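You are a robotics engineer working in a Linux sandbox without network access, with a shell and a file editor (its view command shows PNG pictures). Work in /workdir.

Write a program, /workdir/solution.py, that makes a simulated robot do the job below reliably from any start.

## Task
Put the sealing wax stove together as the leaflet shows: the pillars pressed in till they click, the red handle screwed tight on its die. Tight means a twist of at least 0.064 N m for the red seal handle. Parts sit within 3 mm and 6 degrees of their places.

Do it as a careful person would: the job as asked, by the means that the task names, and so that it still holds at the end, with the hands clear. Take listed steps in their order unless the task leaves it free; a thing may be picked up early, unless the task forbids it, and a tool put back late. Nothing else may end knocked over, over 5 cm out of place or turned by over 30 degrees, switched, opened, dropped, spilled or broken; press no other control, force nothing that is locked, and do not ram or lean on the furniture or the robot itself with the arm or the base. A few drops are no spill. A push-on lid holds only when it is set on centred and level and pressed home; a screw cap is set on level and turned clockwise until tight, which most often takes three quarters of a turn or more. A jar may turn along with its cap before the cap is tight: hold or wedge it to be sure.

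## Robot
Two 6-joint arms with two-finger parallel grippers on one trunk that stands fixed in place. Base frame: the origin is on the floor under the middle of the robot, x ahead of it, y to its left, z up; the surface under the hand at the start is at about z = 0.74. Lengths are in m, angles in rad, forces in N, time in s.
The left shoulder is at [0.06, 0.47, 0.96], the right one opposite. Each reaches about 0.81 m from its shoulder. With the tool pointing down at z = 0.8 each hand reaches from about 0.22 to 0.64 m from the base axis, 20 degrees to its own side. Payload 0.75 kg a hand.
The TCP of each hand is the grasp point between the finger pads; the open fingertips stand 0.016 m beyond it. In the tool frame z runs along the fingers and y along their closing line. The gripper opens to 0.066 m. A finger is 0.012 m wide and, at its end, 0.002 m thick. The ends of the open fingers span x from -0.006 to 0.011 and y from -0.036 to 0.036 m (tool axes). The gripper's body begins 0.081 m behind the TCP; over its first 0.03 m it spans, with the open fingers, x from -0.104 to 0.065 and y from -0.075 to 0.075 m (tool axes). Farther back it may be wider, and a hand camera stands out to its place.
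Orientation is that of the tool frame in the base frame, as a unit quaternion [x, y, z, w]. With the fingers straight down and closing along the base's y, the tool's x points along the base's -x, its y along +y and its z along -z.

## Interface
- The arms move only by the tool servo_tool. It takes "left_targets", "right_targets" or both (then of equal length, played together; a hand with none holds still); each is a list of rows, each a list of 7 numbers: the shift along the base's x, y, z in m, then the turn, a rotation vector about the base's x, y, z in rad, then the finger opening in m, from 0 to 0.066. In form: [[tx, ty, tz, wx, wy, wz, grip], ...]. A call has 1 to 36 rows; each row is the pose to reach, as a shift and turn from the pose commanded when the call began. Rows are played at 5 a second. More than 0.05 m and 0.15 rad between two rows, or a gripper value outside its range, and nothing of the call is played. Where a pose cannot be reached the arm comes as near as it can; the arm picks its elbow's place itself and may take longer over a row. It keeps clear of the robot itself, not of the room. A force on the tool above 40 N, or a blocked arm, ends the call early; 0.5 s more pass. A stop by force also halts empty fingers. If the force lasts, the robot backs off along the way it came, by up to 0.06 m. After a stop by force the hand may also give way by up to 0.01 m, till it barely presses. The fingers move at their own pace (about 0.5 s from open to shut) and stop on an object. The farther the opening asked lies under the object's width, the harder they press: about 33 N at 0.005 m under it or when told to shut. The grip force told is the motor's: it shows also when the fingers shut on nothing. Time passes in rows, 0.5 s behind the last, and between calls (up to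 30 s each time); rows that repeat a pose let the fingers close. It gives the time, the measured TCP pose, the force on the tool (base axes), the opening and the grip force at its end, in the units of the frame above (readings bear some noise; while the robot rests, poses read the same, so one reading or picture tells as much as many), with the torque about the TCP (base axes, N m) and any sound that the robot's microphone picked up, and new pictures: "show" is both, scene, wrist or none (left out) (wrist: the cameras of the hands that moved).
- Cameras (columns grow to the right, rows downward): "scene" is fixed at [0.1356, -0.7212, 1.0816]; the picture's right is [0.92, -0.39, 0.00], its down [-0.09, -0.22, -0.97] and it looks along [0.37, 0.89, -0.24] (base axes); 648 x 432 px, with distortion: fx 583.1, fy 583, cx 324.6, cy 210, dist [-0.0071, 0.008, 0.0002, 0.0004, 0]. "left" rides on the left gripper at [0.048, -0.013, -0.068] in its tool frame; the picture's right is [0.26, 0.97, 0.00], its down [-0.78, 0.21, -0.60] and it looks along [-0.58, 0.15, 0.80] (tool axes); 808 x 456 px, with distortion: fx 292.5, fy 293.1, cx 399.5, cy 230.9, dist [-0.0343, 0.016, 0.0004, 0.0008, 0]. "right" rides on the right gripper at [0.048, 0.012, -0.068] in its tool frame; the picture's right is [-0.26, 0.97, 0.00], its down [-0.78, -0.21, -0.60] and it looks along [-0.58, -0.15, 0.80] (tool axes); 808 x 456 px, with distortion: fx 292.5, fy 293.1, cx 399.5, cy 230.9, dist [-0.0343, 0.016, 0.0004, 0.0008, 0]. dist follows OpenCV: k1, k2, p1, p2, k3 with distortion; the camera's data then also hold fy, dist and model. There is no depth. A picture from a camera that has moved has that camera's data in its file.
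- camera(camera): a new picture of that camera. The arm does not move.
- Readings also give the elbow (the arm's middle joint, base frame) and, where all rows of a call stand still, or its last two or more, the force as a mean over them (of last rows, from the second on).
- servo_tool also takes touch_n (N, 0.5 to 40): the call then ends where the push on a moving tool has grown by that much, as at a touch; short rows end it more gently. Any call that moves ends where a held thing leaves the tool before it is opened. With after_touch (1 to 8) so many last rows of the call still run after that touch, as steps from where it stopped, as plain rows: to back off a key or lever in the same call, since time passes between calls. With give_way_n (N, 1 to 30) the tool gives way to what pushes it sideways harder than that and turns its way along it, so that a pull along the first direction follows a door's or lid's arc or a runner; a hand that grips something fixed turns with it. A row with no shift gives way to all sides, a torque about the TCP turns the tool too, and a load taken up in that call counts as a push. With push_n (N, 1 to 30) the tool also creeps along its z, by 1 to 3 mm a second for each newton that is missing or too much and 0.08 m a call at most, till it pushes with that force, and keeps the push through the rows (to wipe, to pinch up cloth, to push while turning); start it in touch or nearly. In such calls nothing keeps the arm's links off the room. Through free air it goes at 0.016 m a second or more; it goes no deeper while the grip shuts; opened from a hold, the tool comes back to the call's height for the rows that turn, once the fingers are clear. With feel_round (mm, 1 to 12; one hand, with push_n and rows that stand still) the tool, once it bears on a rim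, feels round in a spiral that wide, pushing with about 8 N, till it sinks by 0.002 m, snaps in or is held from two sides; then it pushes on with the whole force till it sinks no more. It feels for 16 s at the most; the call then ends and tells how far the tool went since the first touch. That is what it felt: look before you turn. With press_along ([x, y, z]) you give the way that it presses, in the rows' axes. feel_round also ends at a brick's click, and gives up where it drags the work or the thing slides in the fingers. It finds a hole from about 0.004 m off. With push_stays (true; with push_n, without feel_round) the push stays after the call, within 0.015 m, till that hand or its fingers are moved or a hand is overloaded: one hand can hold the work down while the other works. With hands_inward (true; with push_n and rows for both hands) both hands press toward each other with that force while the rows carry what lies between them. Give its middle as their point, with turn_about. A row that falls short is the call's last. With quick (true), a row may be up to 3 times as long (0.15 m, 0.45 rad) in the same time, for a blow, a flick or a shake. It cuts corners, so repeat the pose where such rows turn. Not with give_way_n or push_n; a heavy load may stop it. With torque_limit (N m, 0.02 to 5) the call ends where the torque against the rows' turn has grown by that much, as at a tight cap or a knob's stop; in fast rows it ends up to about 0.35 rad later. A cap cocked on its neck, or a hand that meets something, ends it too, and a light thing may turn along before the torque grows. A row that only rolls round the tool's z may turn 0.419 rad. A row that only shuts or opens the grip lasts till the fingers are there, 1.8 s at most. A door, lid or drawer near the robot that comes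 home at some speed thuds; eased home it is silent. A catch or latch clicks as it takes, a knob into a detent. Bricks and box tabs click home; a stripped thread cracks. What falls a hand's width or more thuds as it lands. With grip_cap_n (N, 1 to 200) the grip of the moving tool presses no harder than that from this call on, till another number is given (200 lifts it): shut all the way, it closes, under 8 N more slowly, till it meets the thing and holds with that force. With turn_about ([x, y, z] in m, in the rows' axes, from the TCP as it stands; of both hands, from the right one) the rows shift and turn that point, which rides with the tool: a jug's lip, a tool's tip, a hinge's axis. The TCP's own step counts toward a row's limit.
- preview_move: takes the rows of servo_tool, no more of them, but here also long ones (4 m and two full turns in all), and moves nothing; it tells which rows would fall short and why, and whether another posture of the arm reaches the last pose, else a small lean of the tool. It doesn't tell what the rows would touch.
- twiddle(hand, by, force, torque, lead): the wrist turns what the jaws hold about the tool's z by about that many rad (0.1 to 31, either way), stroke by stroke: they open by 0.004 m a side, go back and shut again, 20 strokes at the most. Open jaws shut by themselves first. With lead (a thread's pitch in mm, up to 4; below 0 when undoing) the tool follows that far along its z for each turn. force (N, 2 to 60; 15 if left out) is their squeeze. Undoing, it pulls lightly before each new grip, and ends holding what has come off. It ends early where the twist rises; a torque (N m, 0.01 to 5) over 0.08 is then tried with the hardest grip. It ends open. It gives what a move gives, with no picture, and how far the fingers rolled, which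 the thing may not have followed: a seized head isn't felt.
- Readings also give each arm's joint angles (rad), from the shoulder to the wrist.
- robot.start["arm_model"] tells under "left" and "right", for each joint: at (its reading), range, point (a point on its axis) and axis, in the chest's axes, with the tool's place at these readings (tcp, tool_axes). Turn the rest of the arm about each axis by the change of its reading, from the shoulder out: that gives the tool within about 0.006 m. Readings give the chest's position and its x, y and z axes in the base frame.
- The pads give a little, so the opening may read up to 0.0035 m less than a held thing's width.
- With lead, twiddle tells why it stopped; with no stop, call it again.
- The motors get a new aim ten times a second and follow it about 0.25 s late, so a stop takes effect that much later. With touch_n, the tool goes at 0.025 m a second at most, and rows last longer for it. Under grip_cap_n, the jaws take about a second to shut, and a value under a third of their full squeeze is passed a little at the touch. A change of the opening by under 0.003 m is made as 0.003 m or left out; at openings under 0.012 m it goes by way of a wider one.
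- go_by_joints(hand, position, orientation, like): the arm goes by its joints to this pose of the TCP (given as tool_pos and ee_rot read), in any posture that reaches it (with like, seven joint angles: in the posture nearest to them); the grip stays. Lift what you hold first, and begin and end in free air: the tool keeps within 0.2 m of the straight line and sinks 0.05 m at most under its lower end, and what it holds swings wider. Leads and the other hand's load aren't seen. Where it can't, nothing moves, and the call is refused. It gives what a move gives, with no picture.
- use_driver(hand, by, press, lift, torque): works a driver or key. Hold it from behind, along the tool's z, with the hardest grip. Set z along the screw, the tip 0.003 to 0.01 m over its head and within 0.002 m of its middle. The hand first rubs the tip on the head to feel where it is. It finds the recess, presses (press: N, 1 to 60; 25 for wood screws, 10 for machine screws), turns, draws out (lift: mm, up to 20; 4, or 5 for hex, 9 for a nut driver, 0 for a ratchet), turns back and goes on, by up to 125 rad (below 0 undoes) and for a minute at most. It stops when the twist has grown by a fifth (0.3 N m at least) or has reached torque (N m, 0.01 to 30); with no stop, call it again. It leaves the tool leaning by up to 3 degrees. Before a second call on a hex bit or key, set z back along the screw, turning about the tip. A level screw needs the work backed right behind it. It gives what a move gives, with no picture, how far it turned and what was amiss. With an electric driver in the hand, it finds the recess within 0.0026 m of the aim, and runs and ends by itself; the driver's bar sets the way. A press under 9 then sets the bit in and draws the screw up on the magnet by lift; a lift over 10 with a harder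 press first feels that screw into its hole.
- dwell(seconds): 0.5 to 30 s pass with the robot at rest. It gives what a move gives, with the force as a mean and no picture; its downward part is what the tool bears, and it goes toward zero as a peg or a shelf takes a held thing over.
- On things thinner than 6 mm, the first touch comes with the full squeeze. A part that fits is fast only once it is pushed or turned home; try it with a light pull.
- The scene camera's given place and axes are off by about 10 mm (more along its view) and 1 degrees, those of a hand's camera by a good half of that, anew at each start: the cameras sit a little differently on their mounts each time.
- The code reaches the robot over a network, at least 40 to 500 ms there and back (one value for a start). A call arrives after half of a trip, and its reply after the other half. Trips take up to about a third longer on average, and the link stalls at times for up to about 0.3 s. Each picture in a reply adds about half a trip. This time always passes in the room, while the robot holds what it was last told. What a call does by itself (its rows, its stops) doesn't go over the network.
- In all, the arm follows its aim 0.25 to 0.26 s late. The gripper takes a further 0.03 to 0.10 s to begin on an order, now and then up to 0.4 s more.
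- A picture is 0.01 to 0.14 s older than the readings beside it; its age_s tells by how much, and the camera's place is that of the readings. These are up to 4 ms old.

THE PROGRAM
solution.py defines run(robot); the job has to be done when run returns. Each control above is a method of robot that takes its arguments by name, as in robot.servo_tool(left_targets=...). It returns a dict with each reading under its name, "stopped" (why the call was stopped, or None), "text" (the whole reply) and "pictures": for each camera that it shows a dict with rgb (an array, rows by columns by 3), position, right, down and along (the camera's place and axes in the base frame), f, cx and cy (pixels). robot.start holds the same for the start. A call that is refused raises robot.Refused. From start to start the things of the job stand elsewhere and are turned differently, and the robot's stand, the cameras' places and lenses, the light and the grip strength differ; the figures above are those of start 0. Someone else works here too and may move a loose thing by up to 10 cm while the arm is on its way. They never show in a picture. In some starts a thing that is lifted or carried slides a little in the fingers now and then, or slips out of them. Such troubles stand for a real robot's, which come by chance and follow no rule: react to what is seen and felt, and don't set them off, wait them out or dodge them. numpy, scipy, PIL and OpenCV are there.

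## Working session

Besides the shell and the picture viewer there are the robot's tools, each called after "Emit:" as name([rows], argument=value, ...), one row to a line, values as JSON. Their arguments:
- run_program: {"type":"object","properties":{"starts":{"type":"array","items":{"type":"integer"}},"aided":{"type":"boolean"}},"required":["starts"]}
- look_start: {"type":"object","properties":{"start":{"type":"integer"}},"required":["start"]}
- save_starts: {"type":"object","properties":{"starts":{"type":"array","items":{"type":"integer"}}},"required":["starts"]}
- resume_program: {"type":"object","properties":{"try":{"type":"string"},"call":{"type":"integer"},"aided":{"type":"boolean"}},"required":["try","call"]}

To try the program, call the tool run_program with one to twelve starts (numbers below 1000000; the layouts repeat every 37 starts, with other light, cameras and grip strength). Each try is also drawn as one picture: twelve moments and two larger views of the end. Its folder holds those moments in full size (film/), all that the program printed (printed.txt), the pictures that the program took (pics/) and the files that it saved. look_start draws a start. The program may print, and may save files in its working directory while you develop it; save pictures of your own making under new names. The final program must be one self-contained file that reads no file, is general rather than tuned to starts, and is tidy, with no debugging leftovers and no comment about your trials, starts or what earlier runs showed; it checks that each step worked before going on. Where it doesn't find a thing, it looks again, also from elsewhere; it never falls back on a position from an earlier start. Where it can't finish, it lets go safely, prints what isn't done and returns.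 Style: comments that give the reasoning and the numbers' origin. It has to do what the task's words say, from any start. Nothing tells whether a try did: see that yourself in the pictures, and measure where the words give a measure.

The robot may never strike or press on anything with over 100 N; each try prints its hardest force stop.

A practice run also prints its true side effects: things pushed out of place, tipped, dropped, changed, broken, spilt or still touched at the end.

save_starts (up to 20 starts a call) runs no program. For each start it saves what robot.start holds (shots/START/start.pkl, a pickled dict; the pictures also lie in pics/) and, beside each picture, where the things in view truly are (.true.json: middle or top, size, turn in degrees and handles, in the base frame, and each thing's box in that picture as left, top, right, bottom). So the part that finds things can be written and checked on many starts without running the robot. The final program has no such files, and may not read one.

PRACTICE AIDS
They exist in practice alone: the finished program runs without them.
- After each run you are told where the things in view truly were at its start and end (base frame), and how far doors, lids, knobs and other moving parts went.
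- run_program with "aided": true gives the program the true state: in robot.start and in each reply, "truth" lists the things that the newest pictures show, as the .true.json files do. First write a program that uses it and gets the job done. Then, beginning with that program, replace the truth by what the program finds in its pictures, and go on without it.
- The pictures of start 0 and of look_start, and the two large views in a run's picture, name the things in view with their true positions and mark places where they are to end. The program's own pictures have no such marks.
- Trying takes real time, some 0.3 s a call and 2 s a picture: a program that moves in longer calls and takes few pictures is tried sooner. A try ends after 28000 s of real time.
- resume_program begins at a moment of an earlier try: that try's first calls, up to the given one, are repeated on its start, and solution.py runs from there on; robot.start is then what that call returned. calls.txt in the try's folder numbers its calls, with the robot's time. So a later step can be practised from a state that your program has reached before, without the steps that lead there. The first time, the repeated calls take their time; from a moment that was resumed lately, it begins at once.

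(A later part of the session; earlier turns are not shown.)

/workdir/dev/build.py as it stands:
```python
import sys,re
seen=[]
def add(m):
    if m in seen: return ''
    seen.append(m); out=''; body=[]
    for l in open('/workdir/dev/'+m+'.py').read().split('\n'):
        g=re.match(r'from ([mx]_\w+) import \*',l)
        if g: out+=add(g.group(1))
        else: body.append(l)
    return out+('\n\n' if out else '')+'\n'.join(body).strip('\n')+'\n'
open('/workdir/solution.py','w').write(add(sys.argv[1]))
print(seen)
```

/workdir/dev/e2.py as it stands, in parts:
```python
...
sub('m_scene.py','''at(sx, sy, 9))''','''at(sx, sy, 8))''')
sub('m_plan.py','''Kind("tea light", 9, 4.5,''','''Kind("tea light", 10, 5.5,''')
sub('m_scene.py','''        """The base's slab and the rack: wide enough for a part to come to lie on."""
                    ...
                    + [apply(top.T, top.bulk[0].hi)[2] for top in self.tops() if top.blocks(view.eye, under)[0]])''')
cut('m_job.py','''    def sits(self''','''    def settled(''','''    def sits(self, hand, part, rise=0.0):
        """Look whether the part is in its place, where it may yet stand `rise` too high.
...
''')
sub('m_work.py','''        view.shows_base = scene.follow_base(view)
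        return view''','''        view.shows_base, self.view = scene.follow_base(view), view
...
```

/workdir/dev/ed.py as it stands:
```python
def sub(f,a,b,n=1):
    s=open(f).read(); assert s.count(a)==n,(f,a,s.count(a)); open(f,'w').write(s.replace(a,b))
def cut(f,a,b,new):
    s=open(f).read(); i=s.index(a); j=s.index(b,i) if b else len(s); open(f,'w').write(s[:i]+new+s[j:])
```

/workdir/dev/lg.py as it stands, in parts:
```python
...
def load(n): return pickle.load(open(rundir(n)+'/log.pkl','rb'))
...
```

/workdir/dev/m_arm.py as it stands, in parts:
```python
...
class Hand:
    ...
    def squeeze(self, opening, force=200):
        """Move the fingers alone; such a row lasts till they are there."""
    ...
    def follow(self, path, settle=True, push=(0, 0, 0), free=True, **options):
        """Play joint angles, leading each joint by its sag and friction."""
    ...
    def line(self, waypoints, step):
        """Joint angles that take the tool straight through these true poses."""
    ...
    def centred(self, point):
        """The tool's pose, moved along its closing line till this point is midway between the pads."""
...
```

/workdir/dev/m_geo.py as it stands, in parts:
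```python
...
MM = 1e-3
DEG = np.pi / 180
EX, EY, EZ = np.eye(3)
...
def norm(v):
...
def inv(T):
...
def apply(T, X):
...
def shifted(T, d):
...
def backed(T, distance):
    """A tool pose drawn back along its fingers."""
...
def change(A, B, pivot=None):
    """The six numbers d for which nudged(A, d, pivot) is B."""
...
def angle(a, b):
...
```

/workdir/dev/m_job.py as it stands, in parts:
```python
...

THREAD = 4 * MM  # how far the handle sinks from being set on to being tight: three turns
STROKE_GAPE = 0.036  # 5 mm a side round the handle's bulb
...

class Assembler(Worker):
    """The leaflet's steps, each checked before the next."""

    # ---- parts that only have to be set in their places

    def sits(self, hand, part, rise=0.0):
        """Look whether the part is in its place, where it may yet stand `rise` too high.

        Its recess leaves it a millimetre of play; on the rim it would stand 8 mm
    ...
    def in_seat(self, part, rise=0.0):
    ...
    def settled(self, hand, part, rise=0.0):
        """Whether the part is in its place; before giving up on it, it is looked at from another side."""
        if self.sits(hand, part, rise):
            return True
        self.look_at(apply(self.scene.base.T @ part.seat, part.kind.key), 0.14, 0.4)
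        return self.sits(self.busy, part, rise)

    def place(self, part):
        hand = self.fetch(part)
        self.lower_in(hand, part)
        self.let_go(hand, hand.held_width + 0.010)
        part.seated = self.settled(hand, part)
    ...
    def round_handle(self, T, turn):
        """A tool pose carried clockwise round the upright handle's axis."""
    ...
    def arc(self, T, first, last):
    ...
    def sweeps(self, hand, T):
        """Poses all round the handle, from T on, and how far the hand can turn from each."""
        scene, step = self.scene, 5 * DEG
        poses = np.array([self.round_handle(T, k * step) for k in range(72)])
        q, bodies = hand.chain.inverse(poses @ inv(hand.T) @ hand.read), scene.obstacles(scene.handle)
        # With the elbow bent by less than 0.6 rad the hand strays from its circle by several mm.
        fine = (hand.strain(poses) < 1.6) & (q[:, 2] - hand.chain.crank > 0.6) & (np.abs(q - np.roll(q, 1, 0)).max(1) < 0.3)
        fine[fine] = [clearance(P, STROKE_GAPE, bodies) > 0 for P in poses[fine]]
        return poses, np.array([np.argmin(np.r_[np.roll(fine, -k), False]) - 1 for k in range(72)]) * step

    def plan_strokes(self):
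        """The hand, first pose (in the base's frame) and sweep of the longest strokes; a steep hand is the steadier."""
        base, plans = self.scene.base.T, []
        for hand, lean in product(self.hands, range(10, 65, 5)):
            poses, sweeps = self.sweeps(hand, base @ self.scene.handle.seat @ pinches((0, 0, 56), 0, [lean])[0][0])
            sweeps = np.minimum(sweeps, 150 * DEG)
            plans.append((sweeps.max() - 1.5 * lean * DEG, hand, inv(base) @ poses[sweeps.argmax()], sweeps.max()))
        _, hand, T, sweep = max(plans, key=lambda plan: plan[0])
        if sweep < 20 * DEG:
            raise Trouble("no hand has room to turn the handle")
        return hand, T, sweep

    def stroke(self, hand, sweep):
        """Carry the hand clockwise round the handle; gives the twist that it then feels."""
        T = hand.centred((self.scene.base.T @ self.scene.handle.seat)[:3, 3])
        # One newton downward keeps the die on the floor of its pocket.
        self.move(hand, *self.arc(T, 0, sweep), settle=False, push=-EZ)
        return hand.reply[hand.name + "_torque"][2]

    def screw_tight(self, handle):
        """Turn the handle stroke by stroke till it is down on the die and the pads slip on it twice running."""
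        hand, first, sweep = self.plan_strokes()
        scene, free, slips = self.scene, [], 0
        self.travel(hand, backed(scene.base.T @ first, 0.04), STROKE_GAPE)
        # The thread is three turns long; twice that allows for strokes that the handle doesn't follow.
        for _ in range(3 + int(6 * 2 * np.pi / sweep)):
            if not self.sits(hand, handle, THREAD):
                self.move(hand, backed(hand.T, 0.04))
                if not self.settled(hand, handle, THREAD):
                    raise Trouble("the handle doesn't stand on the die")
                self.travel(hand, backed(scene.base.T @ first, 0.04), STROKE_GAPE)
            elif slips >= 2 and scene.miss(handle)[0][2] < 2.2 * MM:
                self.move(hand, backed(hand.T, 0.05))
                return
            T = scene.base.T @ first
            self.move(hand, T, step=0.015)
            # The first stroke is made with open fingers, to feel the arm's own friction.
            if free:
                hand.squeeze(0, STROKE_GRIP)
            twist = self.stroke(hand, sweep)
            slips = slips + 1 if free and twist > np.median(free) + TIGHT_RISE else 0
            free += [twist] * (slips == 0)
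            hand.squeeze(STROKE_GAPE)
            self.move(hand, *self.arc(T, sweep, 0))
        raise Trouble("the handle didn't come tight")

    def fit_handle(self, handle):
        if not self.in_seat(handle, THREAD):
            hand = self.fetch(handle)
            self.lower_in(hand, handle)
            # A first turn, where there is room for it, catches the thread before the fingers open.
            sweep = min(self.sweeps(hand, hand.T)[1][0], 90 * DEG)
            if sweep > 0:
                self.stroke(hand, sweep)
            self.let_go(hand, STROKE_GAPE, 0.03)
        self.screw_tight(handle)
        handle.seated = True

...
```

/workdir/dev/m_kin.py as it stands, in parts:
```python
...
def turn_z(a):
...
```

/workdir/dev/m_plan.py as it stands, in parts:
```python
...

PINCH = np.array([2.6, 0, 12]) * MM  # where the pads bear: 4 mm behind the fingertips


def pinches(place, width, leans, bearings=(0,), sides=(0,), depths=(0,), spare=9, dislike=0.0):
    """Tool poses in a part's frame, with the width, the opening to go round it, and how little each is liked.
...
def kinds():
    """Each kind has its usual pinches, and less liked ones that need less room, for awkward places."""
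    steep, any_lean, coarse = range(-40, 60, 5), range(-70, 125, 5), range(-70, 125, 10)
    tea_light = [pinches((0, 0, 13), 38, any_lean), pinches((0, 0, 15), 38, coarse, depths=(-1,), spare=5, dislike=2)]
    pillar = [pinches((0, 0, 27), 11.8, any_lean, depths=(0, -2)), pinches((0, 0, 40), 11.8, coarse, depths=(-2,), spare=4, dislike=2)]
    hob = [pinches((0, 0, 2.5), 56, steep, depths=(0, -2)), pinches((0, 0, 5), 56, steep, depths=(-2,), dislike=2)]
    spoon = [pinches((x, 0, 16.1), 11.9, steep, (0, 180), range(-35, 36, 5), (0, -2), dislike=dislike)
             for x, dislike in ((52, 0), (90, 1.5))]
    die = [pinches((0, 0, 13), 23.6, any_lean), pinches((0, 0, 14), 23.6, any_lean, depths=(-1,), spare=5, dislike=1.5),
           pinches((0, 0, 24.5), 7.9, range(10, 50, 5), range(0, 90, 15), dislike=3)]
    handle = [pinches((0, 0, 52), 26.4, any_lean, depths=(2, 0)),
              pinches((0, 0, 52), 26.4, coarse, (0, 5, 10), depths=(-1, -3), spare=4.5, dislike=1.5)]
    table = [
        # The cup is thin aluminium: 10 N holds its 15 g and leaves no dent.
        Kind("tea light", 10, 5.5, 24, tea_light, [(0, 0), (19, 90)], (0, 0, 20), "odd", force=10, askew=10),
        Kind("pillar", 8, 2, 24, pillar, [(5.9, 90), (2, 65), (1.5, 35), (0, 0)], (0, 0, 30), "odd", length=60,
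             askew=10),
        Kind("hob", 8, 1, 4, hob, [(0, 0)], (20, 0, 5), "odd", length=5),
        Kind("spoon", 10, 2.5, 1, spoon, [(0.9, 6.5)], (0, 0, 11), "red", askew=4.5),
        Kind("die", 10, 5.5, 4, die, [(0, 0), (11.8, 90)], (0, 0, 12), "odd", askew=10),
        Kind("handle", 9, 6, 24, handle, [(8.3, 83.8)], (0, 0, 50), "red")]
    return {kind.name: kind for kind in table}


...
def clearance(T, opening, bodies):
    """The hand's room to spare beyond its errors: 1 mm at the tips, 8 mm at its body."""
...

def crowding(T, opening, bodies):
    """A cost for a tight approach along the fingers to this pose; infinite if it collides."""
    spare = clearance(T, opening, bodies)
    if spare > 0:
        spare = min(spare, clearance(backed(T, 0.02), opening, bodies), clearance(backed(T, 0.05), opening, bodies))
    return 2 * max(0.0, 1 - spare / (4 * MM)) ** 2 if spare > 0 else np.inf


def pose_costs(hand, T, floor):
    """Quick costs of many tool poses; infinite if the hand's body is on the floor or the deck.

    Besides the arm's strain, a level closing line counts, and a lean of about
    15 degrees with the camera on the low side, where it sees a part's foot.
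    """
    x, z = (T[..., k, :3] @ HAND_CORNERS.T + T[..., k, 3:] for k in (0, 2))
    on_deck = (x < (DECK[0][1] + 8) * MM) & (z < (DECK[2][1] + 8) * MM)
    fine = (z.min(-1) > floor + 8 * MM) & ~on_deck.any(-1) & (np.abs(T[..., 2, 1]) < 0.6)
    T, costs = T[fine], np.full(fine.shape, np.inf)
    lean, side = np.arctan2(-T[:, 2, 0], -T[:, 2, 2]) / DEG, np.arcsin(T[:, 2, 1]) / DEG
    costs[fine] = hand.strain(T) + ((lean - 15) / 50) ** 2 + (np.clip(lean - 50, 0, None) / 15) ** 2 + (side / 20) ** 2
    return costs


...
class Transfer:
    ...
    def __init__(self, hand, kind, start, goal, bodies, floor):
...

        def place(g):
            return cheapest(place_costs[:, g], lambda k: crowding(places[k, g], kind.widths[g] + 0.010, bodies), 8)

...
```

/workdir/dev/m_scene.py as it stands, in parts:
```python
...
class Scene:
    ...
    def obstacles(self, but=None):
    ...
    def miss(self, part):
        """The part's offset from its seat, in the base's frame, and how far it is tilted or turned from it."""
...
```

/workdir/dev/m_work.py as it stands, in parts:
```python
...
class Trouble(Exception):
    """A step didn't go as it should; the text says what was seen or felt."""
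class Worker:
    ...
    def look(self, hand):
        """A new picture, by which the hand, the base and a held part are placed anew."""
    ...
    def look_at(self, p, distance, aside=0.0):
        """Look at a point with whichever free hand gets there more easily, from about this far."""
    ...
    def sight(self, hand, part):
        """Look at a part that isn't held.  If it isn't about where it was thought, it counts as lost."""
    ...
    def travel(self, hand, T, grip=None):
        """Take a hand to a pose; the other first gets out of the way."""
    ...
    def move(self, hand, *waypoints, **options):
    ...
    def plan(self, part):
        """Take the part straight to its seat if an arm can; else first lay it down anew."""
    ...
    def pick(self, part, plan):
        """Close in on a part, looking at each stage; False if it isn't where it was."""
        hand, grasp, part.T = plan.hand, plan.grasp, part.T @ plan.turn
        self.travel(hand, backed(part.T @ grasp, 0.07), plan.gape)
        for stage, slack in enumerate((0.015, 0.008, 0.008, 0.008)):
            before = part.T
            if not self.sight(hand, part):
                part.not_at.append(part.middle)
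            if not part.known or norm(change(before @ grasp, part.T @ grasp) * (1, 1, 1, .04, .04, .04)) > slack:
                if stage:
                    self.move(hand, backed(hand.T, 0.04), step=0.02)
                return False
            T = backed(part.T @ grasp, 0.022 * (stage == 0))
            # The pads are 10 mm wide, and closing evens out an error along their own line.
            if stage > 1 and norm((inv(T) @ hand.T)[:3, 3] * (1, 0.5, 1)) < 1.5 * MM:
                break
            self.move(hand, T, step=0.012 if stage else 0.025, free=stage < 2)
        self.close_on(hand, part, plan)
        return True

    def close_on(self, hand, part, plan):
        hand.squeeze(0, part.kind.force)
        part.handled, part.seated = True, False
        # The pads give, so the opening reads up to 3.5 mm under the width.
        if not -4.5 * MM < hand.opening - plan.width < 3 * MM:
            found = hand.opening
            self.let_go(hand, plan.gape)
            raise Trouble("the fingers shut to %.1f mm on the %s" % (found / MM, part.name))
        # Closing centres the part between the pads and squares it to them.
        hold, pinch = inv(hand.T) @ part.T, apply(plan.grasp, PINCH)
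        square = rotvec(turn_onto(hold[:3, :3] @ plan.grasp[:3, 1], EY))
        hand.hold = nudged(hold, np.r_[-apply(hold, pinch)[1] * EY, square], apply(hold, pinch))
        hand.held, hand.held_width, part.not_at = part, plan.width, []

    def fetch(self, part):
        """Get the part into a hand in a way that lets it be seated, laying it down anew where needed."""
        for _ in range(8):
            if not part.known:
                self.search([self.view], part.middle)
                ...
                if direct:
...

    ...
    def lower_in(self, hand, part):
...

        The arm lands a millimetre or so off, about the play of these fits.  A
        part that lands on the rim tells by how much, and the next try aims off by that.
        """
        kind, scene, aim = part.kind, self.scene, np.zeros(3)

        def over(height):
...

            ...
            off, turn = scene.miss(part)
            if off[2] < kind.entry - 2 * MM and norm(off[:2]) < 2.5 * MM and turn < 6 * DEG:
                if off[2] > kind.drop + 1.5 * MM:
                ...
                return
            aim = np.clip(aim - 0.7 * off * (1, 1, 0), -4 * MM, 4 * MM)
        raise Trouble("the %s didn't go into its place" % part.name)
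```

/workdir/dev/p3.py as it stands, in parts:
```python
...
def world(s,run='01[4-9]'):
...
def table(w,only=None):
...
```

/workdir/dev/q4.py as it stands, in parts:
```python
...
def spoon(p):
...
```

```bash
cd /workdir/dev; cat > e3.py <<'E'
from ed import *
cut('m_job.py','THREAD = 4','class Assembler','''PITCH = 1.33 * MM
THREAD = 3 * PITCH  # how far the handle sinks from being set on to being tight
STROKE_GAPE = 0.037  # 5 mm a side round the handle's bulb
# The pads slip on the bulb at about 0.0125 N m for each newton of grip.  16 N thus gives
# 0.2 N m, three times the twist asked for, and no more: the grip is the slip clutch.
STROKE_GRIP = 16
TIGHT = 0.064 + 0.05  # N m: what is asked for, and what the wrist's own friction may add to the reading


''')
cut('m_job.py','''        if self.sits(hand, part, rise):
            return True''','''    def place(''','''        if self.sits(hand, part, rise):
            return True
        first = part.T, part.known
        self.look_at(apply(self.scene.base.T @ part.seat, part.kind.key), 0.14, 0.4)
        if not self.sits(self.busy, part, rise) and not part.known:
            part.T, part.known = first
        return self.in_seat(part, rise)

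''')
sub('m_job.py','clearance(P, STROKE_GAPE, bodies) > 0 for','clearance(P, STROKE_GAPE, bodies) > 1.5 * MM for')
sub('m_job.py','''            poses, sweeps = self.sweeps(hand, base @ self.scene.handle.seat @ pinches((0, 0, 56), 0, [lean])[0][0])''',
'''            # Pinched this high, the fingertips pass over the end of the spoon.
            poses, sweeps = self.sweeps(hand, base @ self.scene.handle.seat @ pinches((0, 0, 58), 0, [lean])[0][0])''')
cut('m_job.py','''    def stroke(self''','''    def fit_handle''','''    def stroke(self, hand, sweep):
        """Carry the hand clockwise round the handle; gives the twist that it then feels.

        Of all the joints the wrist's roll has the least friction, so the twist is reckoned from that alone.
        """
        T = hand.centred((self.scene.base.T @ self.scene.handle.seat)[:3, 3])
        # One newton downward keeps the die on the floor of its pocket.
        self.move(hand, *self.arc(T, 0, sweep), settle=False, push=-EZ)
        return hand.read[:3, 2] @ hand.reply[hand.name + "_torque"] / hand.T[2, 2]

    def screw_tight(self, handle):
        """Turn the handle stroke by stroke till it is seen to sink no more and the pads are felt to slip on it."""
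        hand, first, sweep = self.plan_strokes()
        scene, grip, heights, twists = self.scene, STROKE_GRIP, [], []
        turn = int(np.ceil(2 * np.pi / sweep))  # strokes to a turn

        def ready():
            return shifted(scene.base.T @ first, 0.01 * EZ)

        def come_in():
            self.travel(hand, backed(ready(), 0.04), STROKE_GAPE)
            self.look(hand)
            self.move(hand, ready(), step=0.015)

        come_in()
        # Twice the thread's length allows for strokes that the handle doesn't follow.
        for _ in range(7 * turn):
            if not self.sits(hand, handle, THREAD):
                self.move(hand, backed(hand.T, 0.04))
                if not self.settled(hand, handle, THREAD):
                    raise Trouble("the handle doesn't stand on the die")
                come_in()
            heights.append(scene.miss(handle)[0][2])
            if len(heights) > turn and heights[-1 - turn] - heights[-1] < 0.45 * PITCH and heights[-1] < THREAD / 2:
                if np.median(twists[-turn:]) > TIGHT:
                    self.move(hand, backed(hand.T, 0.04))
                    return
                grip = min(grip + 2, 1.5 * STROKE_GRIP)
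            self.move(hand, scene.base.T @ first, step=0.005)
            hand.squeeze(0, grip)
            twists.append(self.stroke(hand, sweep))
            hand.squeeze(STROKE_GAPE)
            # On the way back the free hand may sag by 7 mm, so it goes 10 mm higher.
            self.move(hand, self.round_handle(ready(), sweep), *self.arc(ready(), sweep, 0))
        raise Trouble("the handle didn't come tight")

''')
sub('m_plan.py','''    handle = [pinches((0, 0, 52), 26.4, any_lean, depths=(2, 0)),
              pinches((0, 0, 52), 26.4, coarse, (0, 5, 10), depths=(-1, -3), spare=4.5, dislike=1.5)]''',
'''    # At a lean of -30 the camera looks along the handle, and the bulb hides the foot that has to meet the stud.
    end_on, across = range(-40, -15, 5), [*range(-120, -55, 10), *range(60, 125, 10)]
    handle = [pinches((0, 0, 52), 27, [lean for lean in any_lean if lean not in end_on], depths=(2, 0)),
              pinches((0, 0, 52), 27, end_on, depths=(2, 0), dislike=2.5),
              pinches((0, 0, 52), 27, across, (0, 2.5, 5, 7.5, 10, 12.5), depths=(-1, -3.5), spare=4, dislike=1.5)]''')
cut('m_plan.py','def crowding','def pose_costs','''def crowding(T, opening, bodies):
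    """A cost for a tight approach along the fingers to this pose; infinite if it collides.

    Where nothing else will do, a fingertip may brush something: the soft arm gives way.
    """
    spare = clearance(T, opening, bodies)
    if spare > BRUSH:
        spare = min(spare, clearance(backed(T, 0.02), opening, bodies), clearance(backed(T, 0.05), opening, bodies))
    return 2 * max(0.0, 1 - spare / (4 * MM)) ** 2 + 3 * (spare < 0) if spare > BRUSH else np.inf


''')
sub('m_plan.py','''4 mm behind the fingertips
''','''4 mm behind the fingertips
BRUSH = -2.5 * MM  # the least clearance that is put up with
''')
sub('m_plan.py','(np.abs(T[..., 2, 1]) < 0.6)','(np.abs(T[..., 2, 1]) < 0.65)')
cut('m_work.py','''        """Close in on a part, looking''','''    def close_on''','''        """Close in on a part, looking at each stage; False if the plan doesn't hold for what is then seen."""
        hand, grasp, part.T = plan.hand, plan.grasp, part.T @ plan.turn
        self.travel(hand, backed(part.T @ grasp, 0.07), plan.gape)
        # By stage: how far the part may turn out to lie off, and how near the hand must be to close.
        for stage, (slack, near) in enumerate(np.array([(15, 0), (8, 0), (8, 1.5), (8, 2), (8, 4)]) * MM):
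            before = part.T @ grasp
            if not self.sight(hand, part):
                part.not_at.append(part.middle)
                break
            T = part.T @ grasp
            if (norm(change(before, T) * (1, 1, 1, .04, .04, .04)) > slack
                    or pose_costs(hand, T[None], self.scene.floor)[0] > plan.cost + 1.5
                    or clearance(T, plan.gape, self.scene.obstacles(part)) < BRUSH - 1 * MM):
                break
            # The pads are 10 mm wide, and closing evens out an error along their own line.
            if norm((inv(T) @ hand.T)[:3, 3] * (1, 0.5, 1)) < near:
                self.close_on(hand, part, plan)
                return True
            self.move(hand, backed(T, 0.022 * (stage == 0)), step=0.012 if stage else 0.025, free=stage < 2)
        if stage:
            self.move(hand, backed(hand.T, 0.04), step=0.02)
        return False

''')
sub('m_work.py','''        part that lands on the rim tells by how much, and the next try aims off by that.
''','''        part that lands on the rim tells by how much, and the next try aims off by that.
        In case the pictures mislead, the later tries spiral out to 3 mm.
''')
sub('m_work.py','''        for _ in range(8):
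            if clearance(over(-4.5), hand.opening, scene.obstacles(part)) < -1 * MM:''','''        for k in range(-1, 11):
            if clearance(over(-4.5), hand.opening, scene.obstacles(part)) < BRUSH:''')
sub('m_work.py','norm(off[:2]) < 2.5 * MM and turn < 6 * DEG','norm(off[:2]) < 3.5 * MM and turn < 6 * DEG')
sub('m_work.py','''            aim = np.clip(aim - 0.7 * off * (1, 1, 0), -4 * MM, 4 * MM)
''','''            # Steps of the golden angle cover a disc evenly.
            lag += 0.7 * (off - aim - lag) * (1, 1, 0)
            aim = np.clip(np.sqrt(max(k, 0)) * MM * turn_z(2.4 * k) @ EX - lag, -5 * MM, 5 * MM)
''')
sub('m_work.py','''        kind, scene, aim = part.kind, self.scene, np.zeros(3)''','''        kind, scene, aim, lag = part.kind, self.scene, np.zeros(3), np.zeros(3)''')
E
python e3.py; grep -n "^EX\|EX," m_geo.py | head -3; cat > p6.py <<'E'
from p3 import *
w=pickle.load(open('/workdir/runs/016_start4/ck_234.pkl','rb'))[0]; K=kinds()
for p in w.scene.parts: p.kind=K[p.name]
print(table(w,'handle')[0])
for s in sys.argv[1:]:
    w=world(s,'01[4-6]'); o=table(w,'handle')[0]; h,T,a=w.plan_strokes(); print(s,o,'| strokes',h.name[0],'%.0f lean %.0f'%(a/DEG,angle(T[:3,2],-EZ)/DEG),flush=True)
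E
python p6.py 0 2 12 15 17 19 > /tmp/a.txt & python p6.py 22 24 26 30 33 35 | tail -n +2 > /tmp/b.txt; wait; cat /tmp/a.txt /tmp/b.txt
```

```text
12:EX, EY, EZ = np.eye(3)
 han:r7.0/110[s-31 b0.49 g8]>l1.8/45(6s)Traceback (most recent call last):
  File "/workdir/dev/p6.py", line 6, in <module>
    w=world(s,'01[4-6]'); o=table(w,'handle')[0]; h,T,a=w.plan_strokes(); print(s,o,'| strokes',h.name[0],'%.0f lean %.0f'%(a/DEG,angle(T[:3,2],-EZ)/DEG),flush=True)
                                                        ^^^^^^^^^^^^^^
AttributeError: 'Worker' object has no attribute 'plan_strokes'
Traceback (most recent call last):
  File "/workdir/dev/p6.py", line 6, in <module>
    w=world(s,'01[4-6]'); o=table(w,'handle')[0]; h,T,a=w.plan_strokes(); print(s,o,'| strokes',h.name[0],'%.0f lean %.0f'%(a/DEG,angle(T[:3,2],-EZ)/DEG),flush=True)
                                                        ^^^^^^^^^^^^^^
AttributeError: 'Worker' object has no attribute 'plan_strokes'
```

```bash
cd /workdir/dev && ls && wc -l m_*.py x_job.py && python build.py x_job && wc -l /workdir/solution.py
```

```text
T4.pkl
T4b.pkl
b1.py
build.py
e1.py
e2.py
e3.py
ed.py
ed1.py
f1.py
f2.py
g1.py
g2.py
g3.py
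g4.py
k1.py
kin0.py
lg.py
lo.sh
m_arm.py
m_find.py
m_fit.py
m_geo.py
m_job.py
m_kin.py
m_model.py
m_plan.py
m_scene.py
m_view.py
m_work.py
o1.py
o2.py
o3.py
o4.py
o5.py
o6.py
old_work.txt
ov.py
p1.py
p2.py
p3.py
p4.py
p5.py
p6.py
pr.py
q1.py
q2.py
q3.py
q4.py
q5.py
q6.py
r_a.pkl
r_b.pkl
rv.py
s0.py
s1.py
s2.py
s3.py
s4.py
s5.py
s6.py
s7.py
s8.py
survey.pkl
t1.py
t2.py
x1.py
x2.py
x_10.py
x_3.py
x_4.py
x_5.py
x_6.py
x_7.py
x_8.py
x_9.py
x_base.py
x_common.py
x_job.py
x_run.py
   216 m_arm.py
    79 m_find.py
   195 m_fit.py
   310 m_geo.py
   282 m_job.py
   159 m_kin.py
   127 m_model.py
   173 m_plan.py
   232 m_scene.py
    80 m_view.py
   372 m_work.py
   114 x_job.py
  2339 total
['x_job', 'm_job', 'm_work', 'm_scene', 'm_plan', 'm_find', 'm_arm', 'm_kin', 'm_fit', 'm_model', 'm_view', 'm_geo']
2350 /workdir/solution.py
```

```bash
cd /workdir/dev && cat m_job.py
```

```text
from m_work import *
# ------------------------------------------------------------------ the job

PITCH = 1.33 * MM
THREAD = 3 * PITCH  # how far the handle sinks from being set on to being tight
STROKE_GAPE = 0.037  # 5 mm a side round the handle's bulb
# The pads slip on the bulb at about 0.0125 N m for each newton of grip.  16 N thus gives
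# 0.2 N m, three times the twist asked for, and no more: the grip is the slip clutch.
STROKE_GRIP = 16
TIGHT = 0.064 + 0.05  # N m: what is asked for, and what the wrist's own friction may add to the reading


class Assembler(Worker):
    """The leaflet's steps, each checked before the next."""

    # ---- parts that only have to be set in their places

    def sits(self, hand, part, rise=0.0):
        """Look whether the part is in its place, where it may yet stand `rise` too high.

        Its recess leaves it a millimetre of play; on the rim it would stand 8 mm
        higher, or askew.  Pictures tell its place to 1 mm and its tilt to 3 degrees.
        """
        scene = self.scene
        part.T = scene.base.T @ shifted(scene.seat_like(part), np.clip(scene.miss(part)[0][2], 0, rise) * EZ)
        return self.sight(hand, part) and self.in_seat(part, rise)

    def in_seat(self, part, rise=0.0):
        off, turn = self.scene.miss(part)
        return part.known and norm(off[:2]) < 2.5 * MM and off[2] < rise + 3.5 * MM and turn < part.kind.askew

    def settled(self, hand, part, rise=0.0):
        """Whether the part is in its place; before giving up on it, it is looked at from another side."""
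        if self.sits(hand, part, rise):
            return True
        first = part.T, part.known
        self.look_at(apply(self.scene.base.T @ part.seat, part.kind.key), 0.14, 0.4)
        if not self.sits(self.busy, part, rise) and not part.known:
            part.T, part.known = first
        return self.in_seat(part, rise)

    def place(self, part):
        hand = self.fetch(part)
        self.lower_in(hand, part)
        self.let_go(hand, hand.held_width + 0.010)
        part.seated = self.settled(hand, part)
        if not part.seated:
            raise Trouble("the %s doesn't sit in its place" % part.name)

    # ---- pillars

    def fit_pillar(self, pillar):
        """Stand a pillar in its hole, unless it stands there already, and press it home."""
        if self.in_seat(pillar):
            hand, R = self.pressing_hand(pillar)
        else:
            hand = self.fetch(pillar)
            hand.heard = ""
            self.lower_in(hand, pillar)
            self.let_go(hand, 0.022, 0)
            R = hand.T[:3, :3]
        self.press_home(hand, pillar, R)

    def pressing_hand(self, pillar):
        """Bring the better placed hand above a standing pillar; gives it and the tool's axes."""
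        top = shifted(pillar.T, 0.02 * EZ)
        plan = self.transfer(pillar, top, top)
        if plan.cost == np.inf:
            raise Trouble("no hand gets at the pillar")
        T = top @ plan.turn @ plan.grasp
        self.travel(plan.hand, backed(T, 0.04), 0.022)
        plan.hand.heard = ""
        return plan.hand, T[:3, :3]

    def press_home(self, hand, pillar, R):
        """Hold a standing pillar upright by its spigot and press on its shoulder till it clicks."""
        height, corner = 3.5, np.array([6.8 if R[2, 0] < 0 else -1.5, 0, 16]) * MM

        def shoulder(above=0.0):
            return apply(self.scene.base.T @ pillar.seat, (52 + above) * MM * EZ)

        self.move(hand, backed(pose(shoulder(height) - R @ corner, R), 0.006), step=0.015)
        for _ in range(4):
            if not self.sits(hand, pillar):
                break
            self.move(hand, pose(shoulder(height) - R @ corner, R), step=0.004)
            hand.squeeze(0)
            if 3 * MM < hand.opening < 7 * MM:
                T = hand.centred(shoulder())
                self.bear_down(hand, shifted(T, (shoulder() - apply(T, corner)) * EZ))
            else:
                # Shut on the body is too low, shut on nothing too high.
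                height += 1.5 if hand.opening > 7 * MM else -1.5
            hand.squeeze(0.018)
            if "snap" in hand.heard:
                pillar.T, pillar.seated = self.scene.base.T @ pillar.seat, True
                break
            self.move(hand, backed(hand.T, 0.005), step=0.004)
        self.move(hand, backed(hand.T, 0.025), step=0.02, settle=False)
        if not pillar.seated:
            raise Trouble("a pillar didn't click")

    def bear_down(self, hand, T):
        """Press ever harder at this pose till something clicks, then ease off.

        The soft joints press the harder the farther the command lies beyond the
        touch.  They also give sideways, which tilts the pillar; the aim makes up for it.
        """
        q, way, aim = hand.joints_for(T, hand.q), np.eye(6)[1], np.zeros(3)
        for force in (4, 8, 12, 15, 18, 21, 24, 26, 28, 30, 30, 30):
            if hand.send([shifted(hand.commanded(q, way, -force * EZ), aim)]):
                return
            if "snap" in hand.heard:
                break
            aim -= (hand.T - T)[:3, 3] * (1, 1, 0)
        hand.send([shifted(hand.commanded(q, way * k, -force * k * EZ), aim * k) for k in (0.6, 0.3, 0)])

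    # ---- the handle

    def round_handle(self, T, turn):
        """A tool pose carried clockwise round the upright handle's axis."""
        axis = self.scene.base.T @ self.scene.handle.seat
        return nudged(T, np.r_[0, 0, 0, -turn * EZ], axis[:3, 3])

    def arc(self, T, first, last):
        return [self.round_handle(T, a) for a in np.linspace(first, last, 2 + int(abs(last - first) / 0.11))[1:]]

    def sweeps(self, hand, T):
        """Poses all round the handle, from T on, and how far the hand can turn from each."""
        scene, step = self.scene, 5 * DEG
        poses = np.array([self.round_handle(T, k * step) for k in range(72)])
        q, bodies = hand.chain.inverse(poses @ inv(hand.T) @ hand.read), scene.obstacles(scene.handle)
        # With the elbow bent by less than 0.6 rad the hand strays from its circle by several mm.
        fine = (hand.strain(poses) < 1.6) & (q[:, 2] - hand.chain.crank > 0.6) & (np.abs(q - np.roll(q, 1, 0)).max(1) < 0.3)
        fine[fine] = [clearance(P, STROKE_GAPE, bodies) > 1.5 * MM for P in poses[fine]]
        return poses, np.array([np.argmin(np.r_[np.roll(fine, -k), False]) - 1 for k in range(72)]) * step

    def plan_strokes(self):
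        """The hand, first pose (in the base's frame) and sweep of the longest strokes; a steep hand is the steadier."""
        base, plans = self.scene.base.T, []
        for hand, lean in product(self.hands, range(10, 65, 5)):
            # Pinched this high, the fingertips pass over the end of the spoon.
            poses, sweeps = self.sweeps(hand, base @ self.scene.handle.seat @ pinches((0, 0, 58), 0, [lean])[0][0])
            sweeps = np.minimum(sweeps, 150 * DEG)
            plans.append((sweeps.max() - 1.5 * lean * DEG, hand, inv(base) @ poses[sweeps.argmax()], sweeps.max()))
        _, hand, T, sweep = max(plans, key=lambda plan: plan[0])
        if sweep < 20 * DEG:
            raise Trouble("no hand has room to turn the handle")
        return hand, T, sweep

    def stroke(self, hand, sweep):
        """Carry the hand clockwise round the handle; gives the twist that it then feels.

        Of all the joints the wrist's roll has the least friction, so the twist is reckoned from that alone.
        """
        T = hand.centred((self.scene.base.T @ self.scene.handle.seat)[:3, 3])
        # One newton downward keeps the die on the floor of its pocket.
        self.move(hand, *self.arc(T, 0, sweep), settle=False, push=-EZ)
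        return hand.read[:3, 2] @ hand.reply[hand.name + "_torque"] / hand.T[2, 2]

    def screw_tight(self, handle):
        """Turn the handle stroke by stroke till it is seen to sink no more and the pads are felt to slip on it."""
        hand, first, sweep = self.plan_strokes()
        scene, grip, heights, twists = self.scene, STROKE_GRIP, [], []
        turn = int(np.ceil(2 * np.pi / sweep))  # strokes to a turn

        def ready():
            return shifted(scene.base.T @ first, 0.01 * EZ)

        def come_in():
            self.travel(hand, backed(ready(), 0.04), STROKE_GAPE)
            self.look(hand)
            self.move(hand, ready(), step=0.015)

        come_in()
        # Twice the thread's length allows for strokes that the handle doesn't follow.
        for _ in range(7 * turn):
            if not self.sits(hand, handle, THREAD):
                self.move(hand, backed(hand.T, 0.04))
                if not self.settled(hand, handle, THREAD):
                    raise Trouble("the handle doesn't stand on the die")
                come_in()
            heights.append(scene.miss(handle)[0][2])
            if len(heights) > turn and heights[-1 - turn] - heights[-1] < 0.45 * PITCH and heights[-1] < THREAD / 2:
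                if np.median(twists[-turn:]) > TIGHT:
                    self.move(hand, backed(hand.T, 0.04))
                    return
                grip = min(grip + 2, 1.5 * STROKE_GRIP)
            self.move(hand, scene.base.T @ first, step=0.005)
            hand.squeeze(0, grip)
            twists.append(self.stroke(hand, sweep))
            hand.squeeze(STROKE_GAPE)
            # On the way back the free hand may sag by 7 mm, so it goes 10 mm higher.
            self.move(hand, self.round_handle(ready(), sweep), *self.arc(ready(), sweep, 0))
        raise Trouble("the handle didn't come tight")

    def fit_handle(self, handle):
        if not self.in_seat(handle, THREAD):
            hand = self.fetch(handle)
            self.lower_in(hand, handle)
            # A first turn, where there is room for it, catches the thread before the fingers open.
            sweep = min(self.sweeps(hand, hand.T)[1][0], 90 * DEG)
            if sweep > 0:
                self.stroke(hand, sweep)
            self.let_go(hand, STROKE_GAPE, 0.03)
        self.screw_tight(handle)
        handle.seated = True

    # ---- the whole

    def inspect(self):
        """Look from above whether the base and the loose parts on it are still in their places."""
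        scene = self.scene
        view = self.look_at(apply(scene.base.T, (0, 0, 0.05)), 0.18) or self.look(self.busy)
        if not view.shows_base:
            self.find_base(self.busy)
        # Under the handle the die hardly shows, and it can't leave without the handle.
        for part in [scene.hob, scene.spoon] + [scene.die] * (not self.in_seat(scene.handle, THREAD)):
            part.seated = part.seated and self.settled(self.busy, part)

    def recover(self, part):
        """After a mishap with this part: free the hand, and see how things stand."""
        hand = self.busy
        if hand.held:
            self.lift(hand)
            self.look(hand)
            self.lay_aside(hand)
        else:
            self.let_go(hand, max(hand.grip, min(hand.opening + 0.012, OPEN)), 0.03)
        self.inspect()
        # A part that was lost over its place may have fallen into it.
        if part and not part.known and norm(self.scene.miss(part)[0]) < 0.05:
            in_place = self.settled(self.busy, part, THREAD * (part is self.scene.handle))
            part.seated = in_place and part.name not in ("pillar", "handle")

    def assemble(self):
        """Do the first step that isn't done, over and over; eight mishaps at one step are the end."""
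        parts, mishaps, upset = self.scene.parts, Counter(), False
        steps = {"pillar": self.fit_pillar, "handle": self.fit_handle}
        while max(mishaps.values(), default=0) < 8:
            part = next((part for part in parts if not part.seated), None)
            try:
                if upset:
                    self.recover(part)
                    upset = False
                elif part:
                    steps.get(part.name, self.place)(part)
                else:
                    self.inspect()
                    if all(part.seated for part in parts):
                        return
                    raise Trouble("a part is no longer in its place")
            except (Trouble, self.robot.Refused) as trouble:
                print("Mishap:", trouble)
                mishaps[part] += 1
                upset = True

    def finish(self):
        """Put down whatever is still held and take both hands clear."""
        for hand in sorted(self.hands, key=lambda hand: hand is not self.busy):
            with suppress(Trouble, self.robot.Refused):
                if hand.held:
                    self.set_down(hand, self.low_over_felt(hand))
            with suppress(Trouble, self.robot.Refused):
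                if hand.held:
                    self.let_go(hand, OPEN)
                self.swing(hand, self.park_pose(hand))


def run(robot):
    worker = Assembler(robot)
    try:
        worker.search(worker.find_board())
        worker.assemble()
    except (Trouble, robot.Refused) as trouble:
        print("Giving up:", trouble)
    if worker.scene is None:
        print("Not done: nothing is assembled.")
        return
    worker.finish()
    missing = [part.name for part in worker.scene.parts if not part.seated]
    print("Not done: " + ", ".join(missing) + "." if missing else "The stove is assembled.")
```

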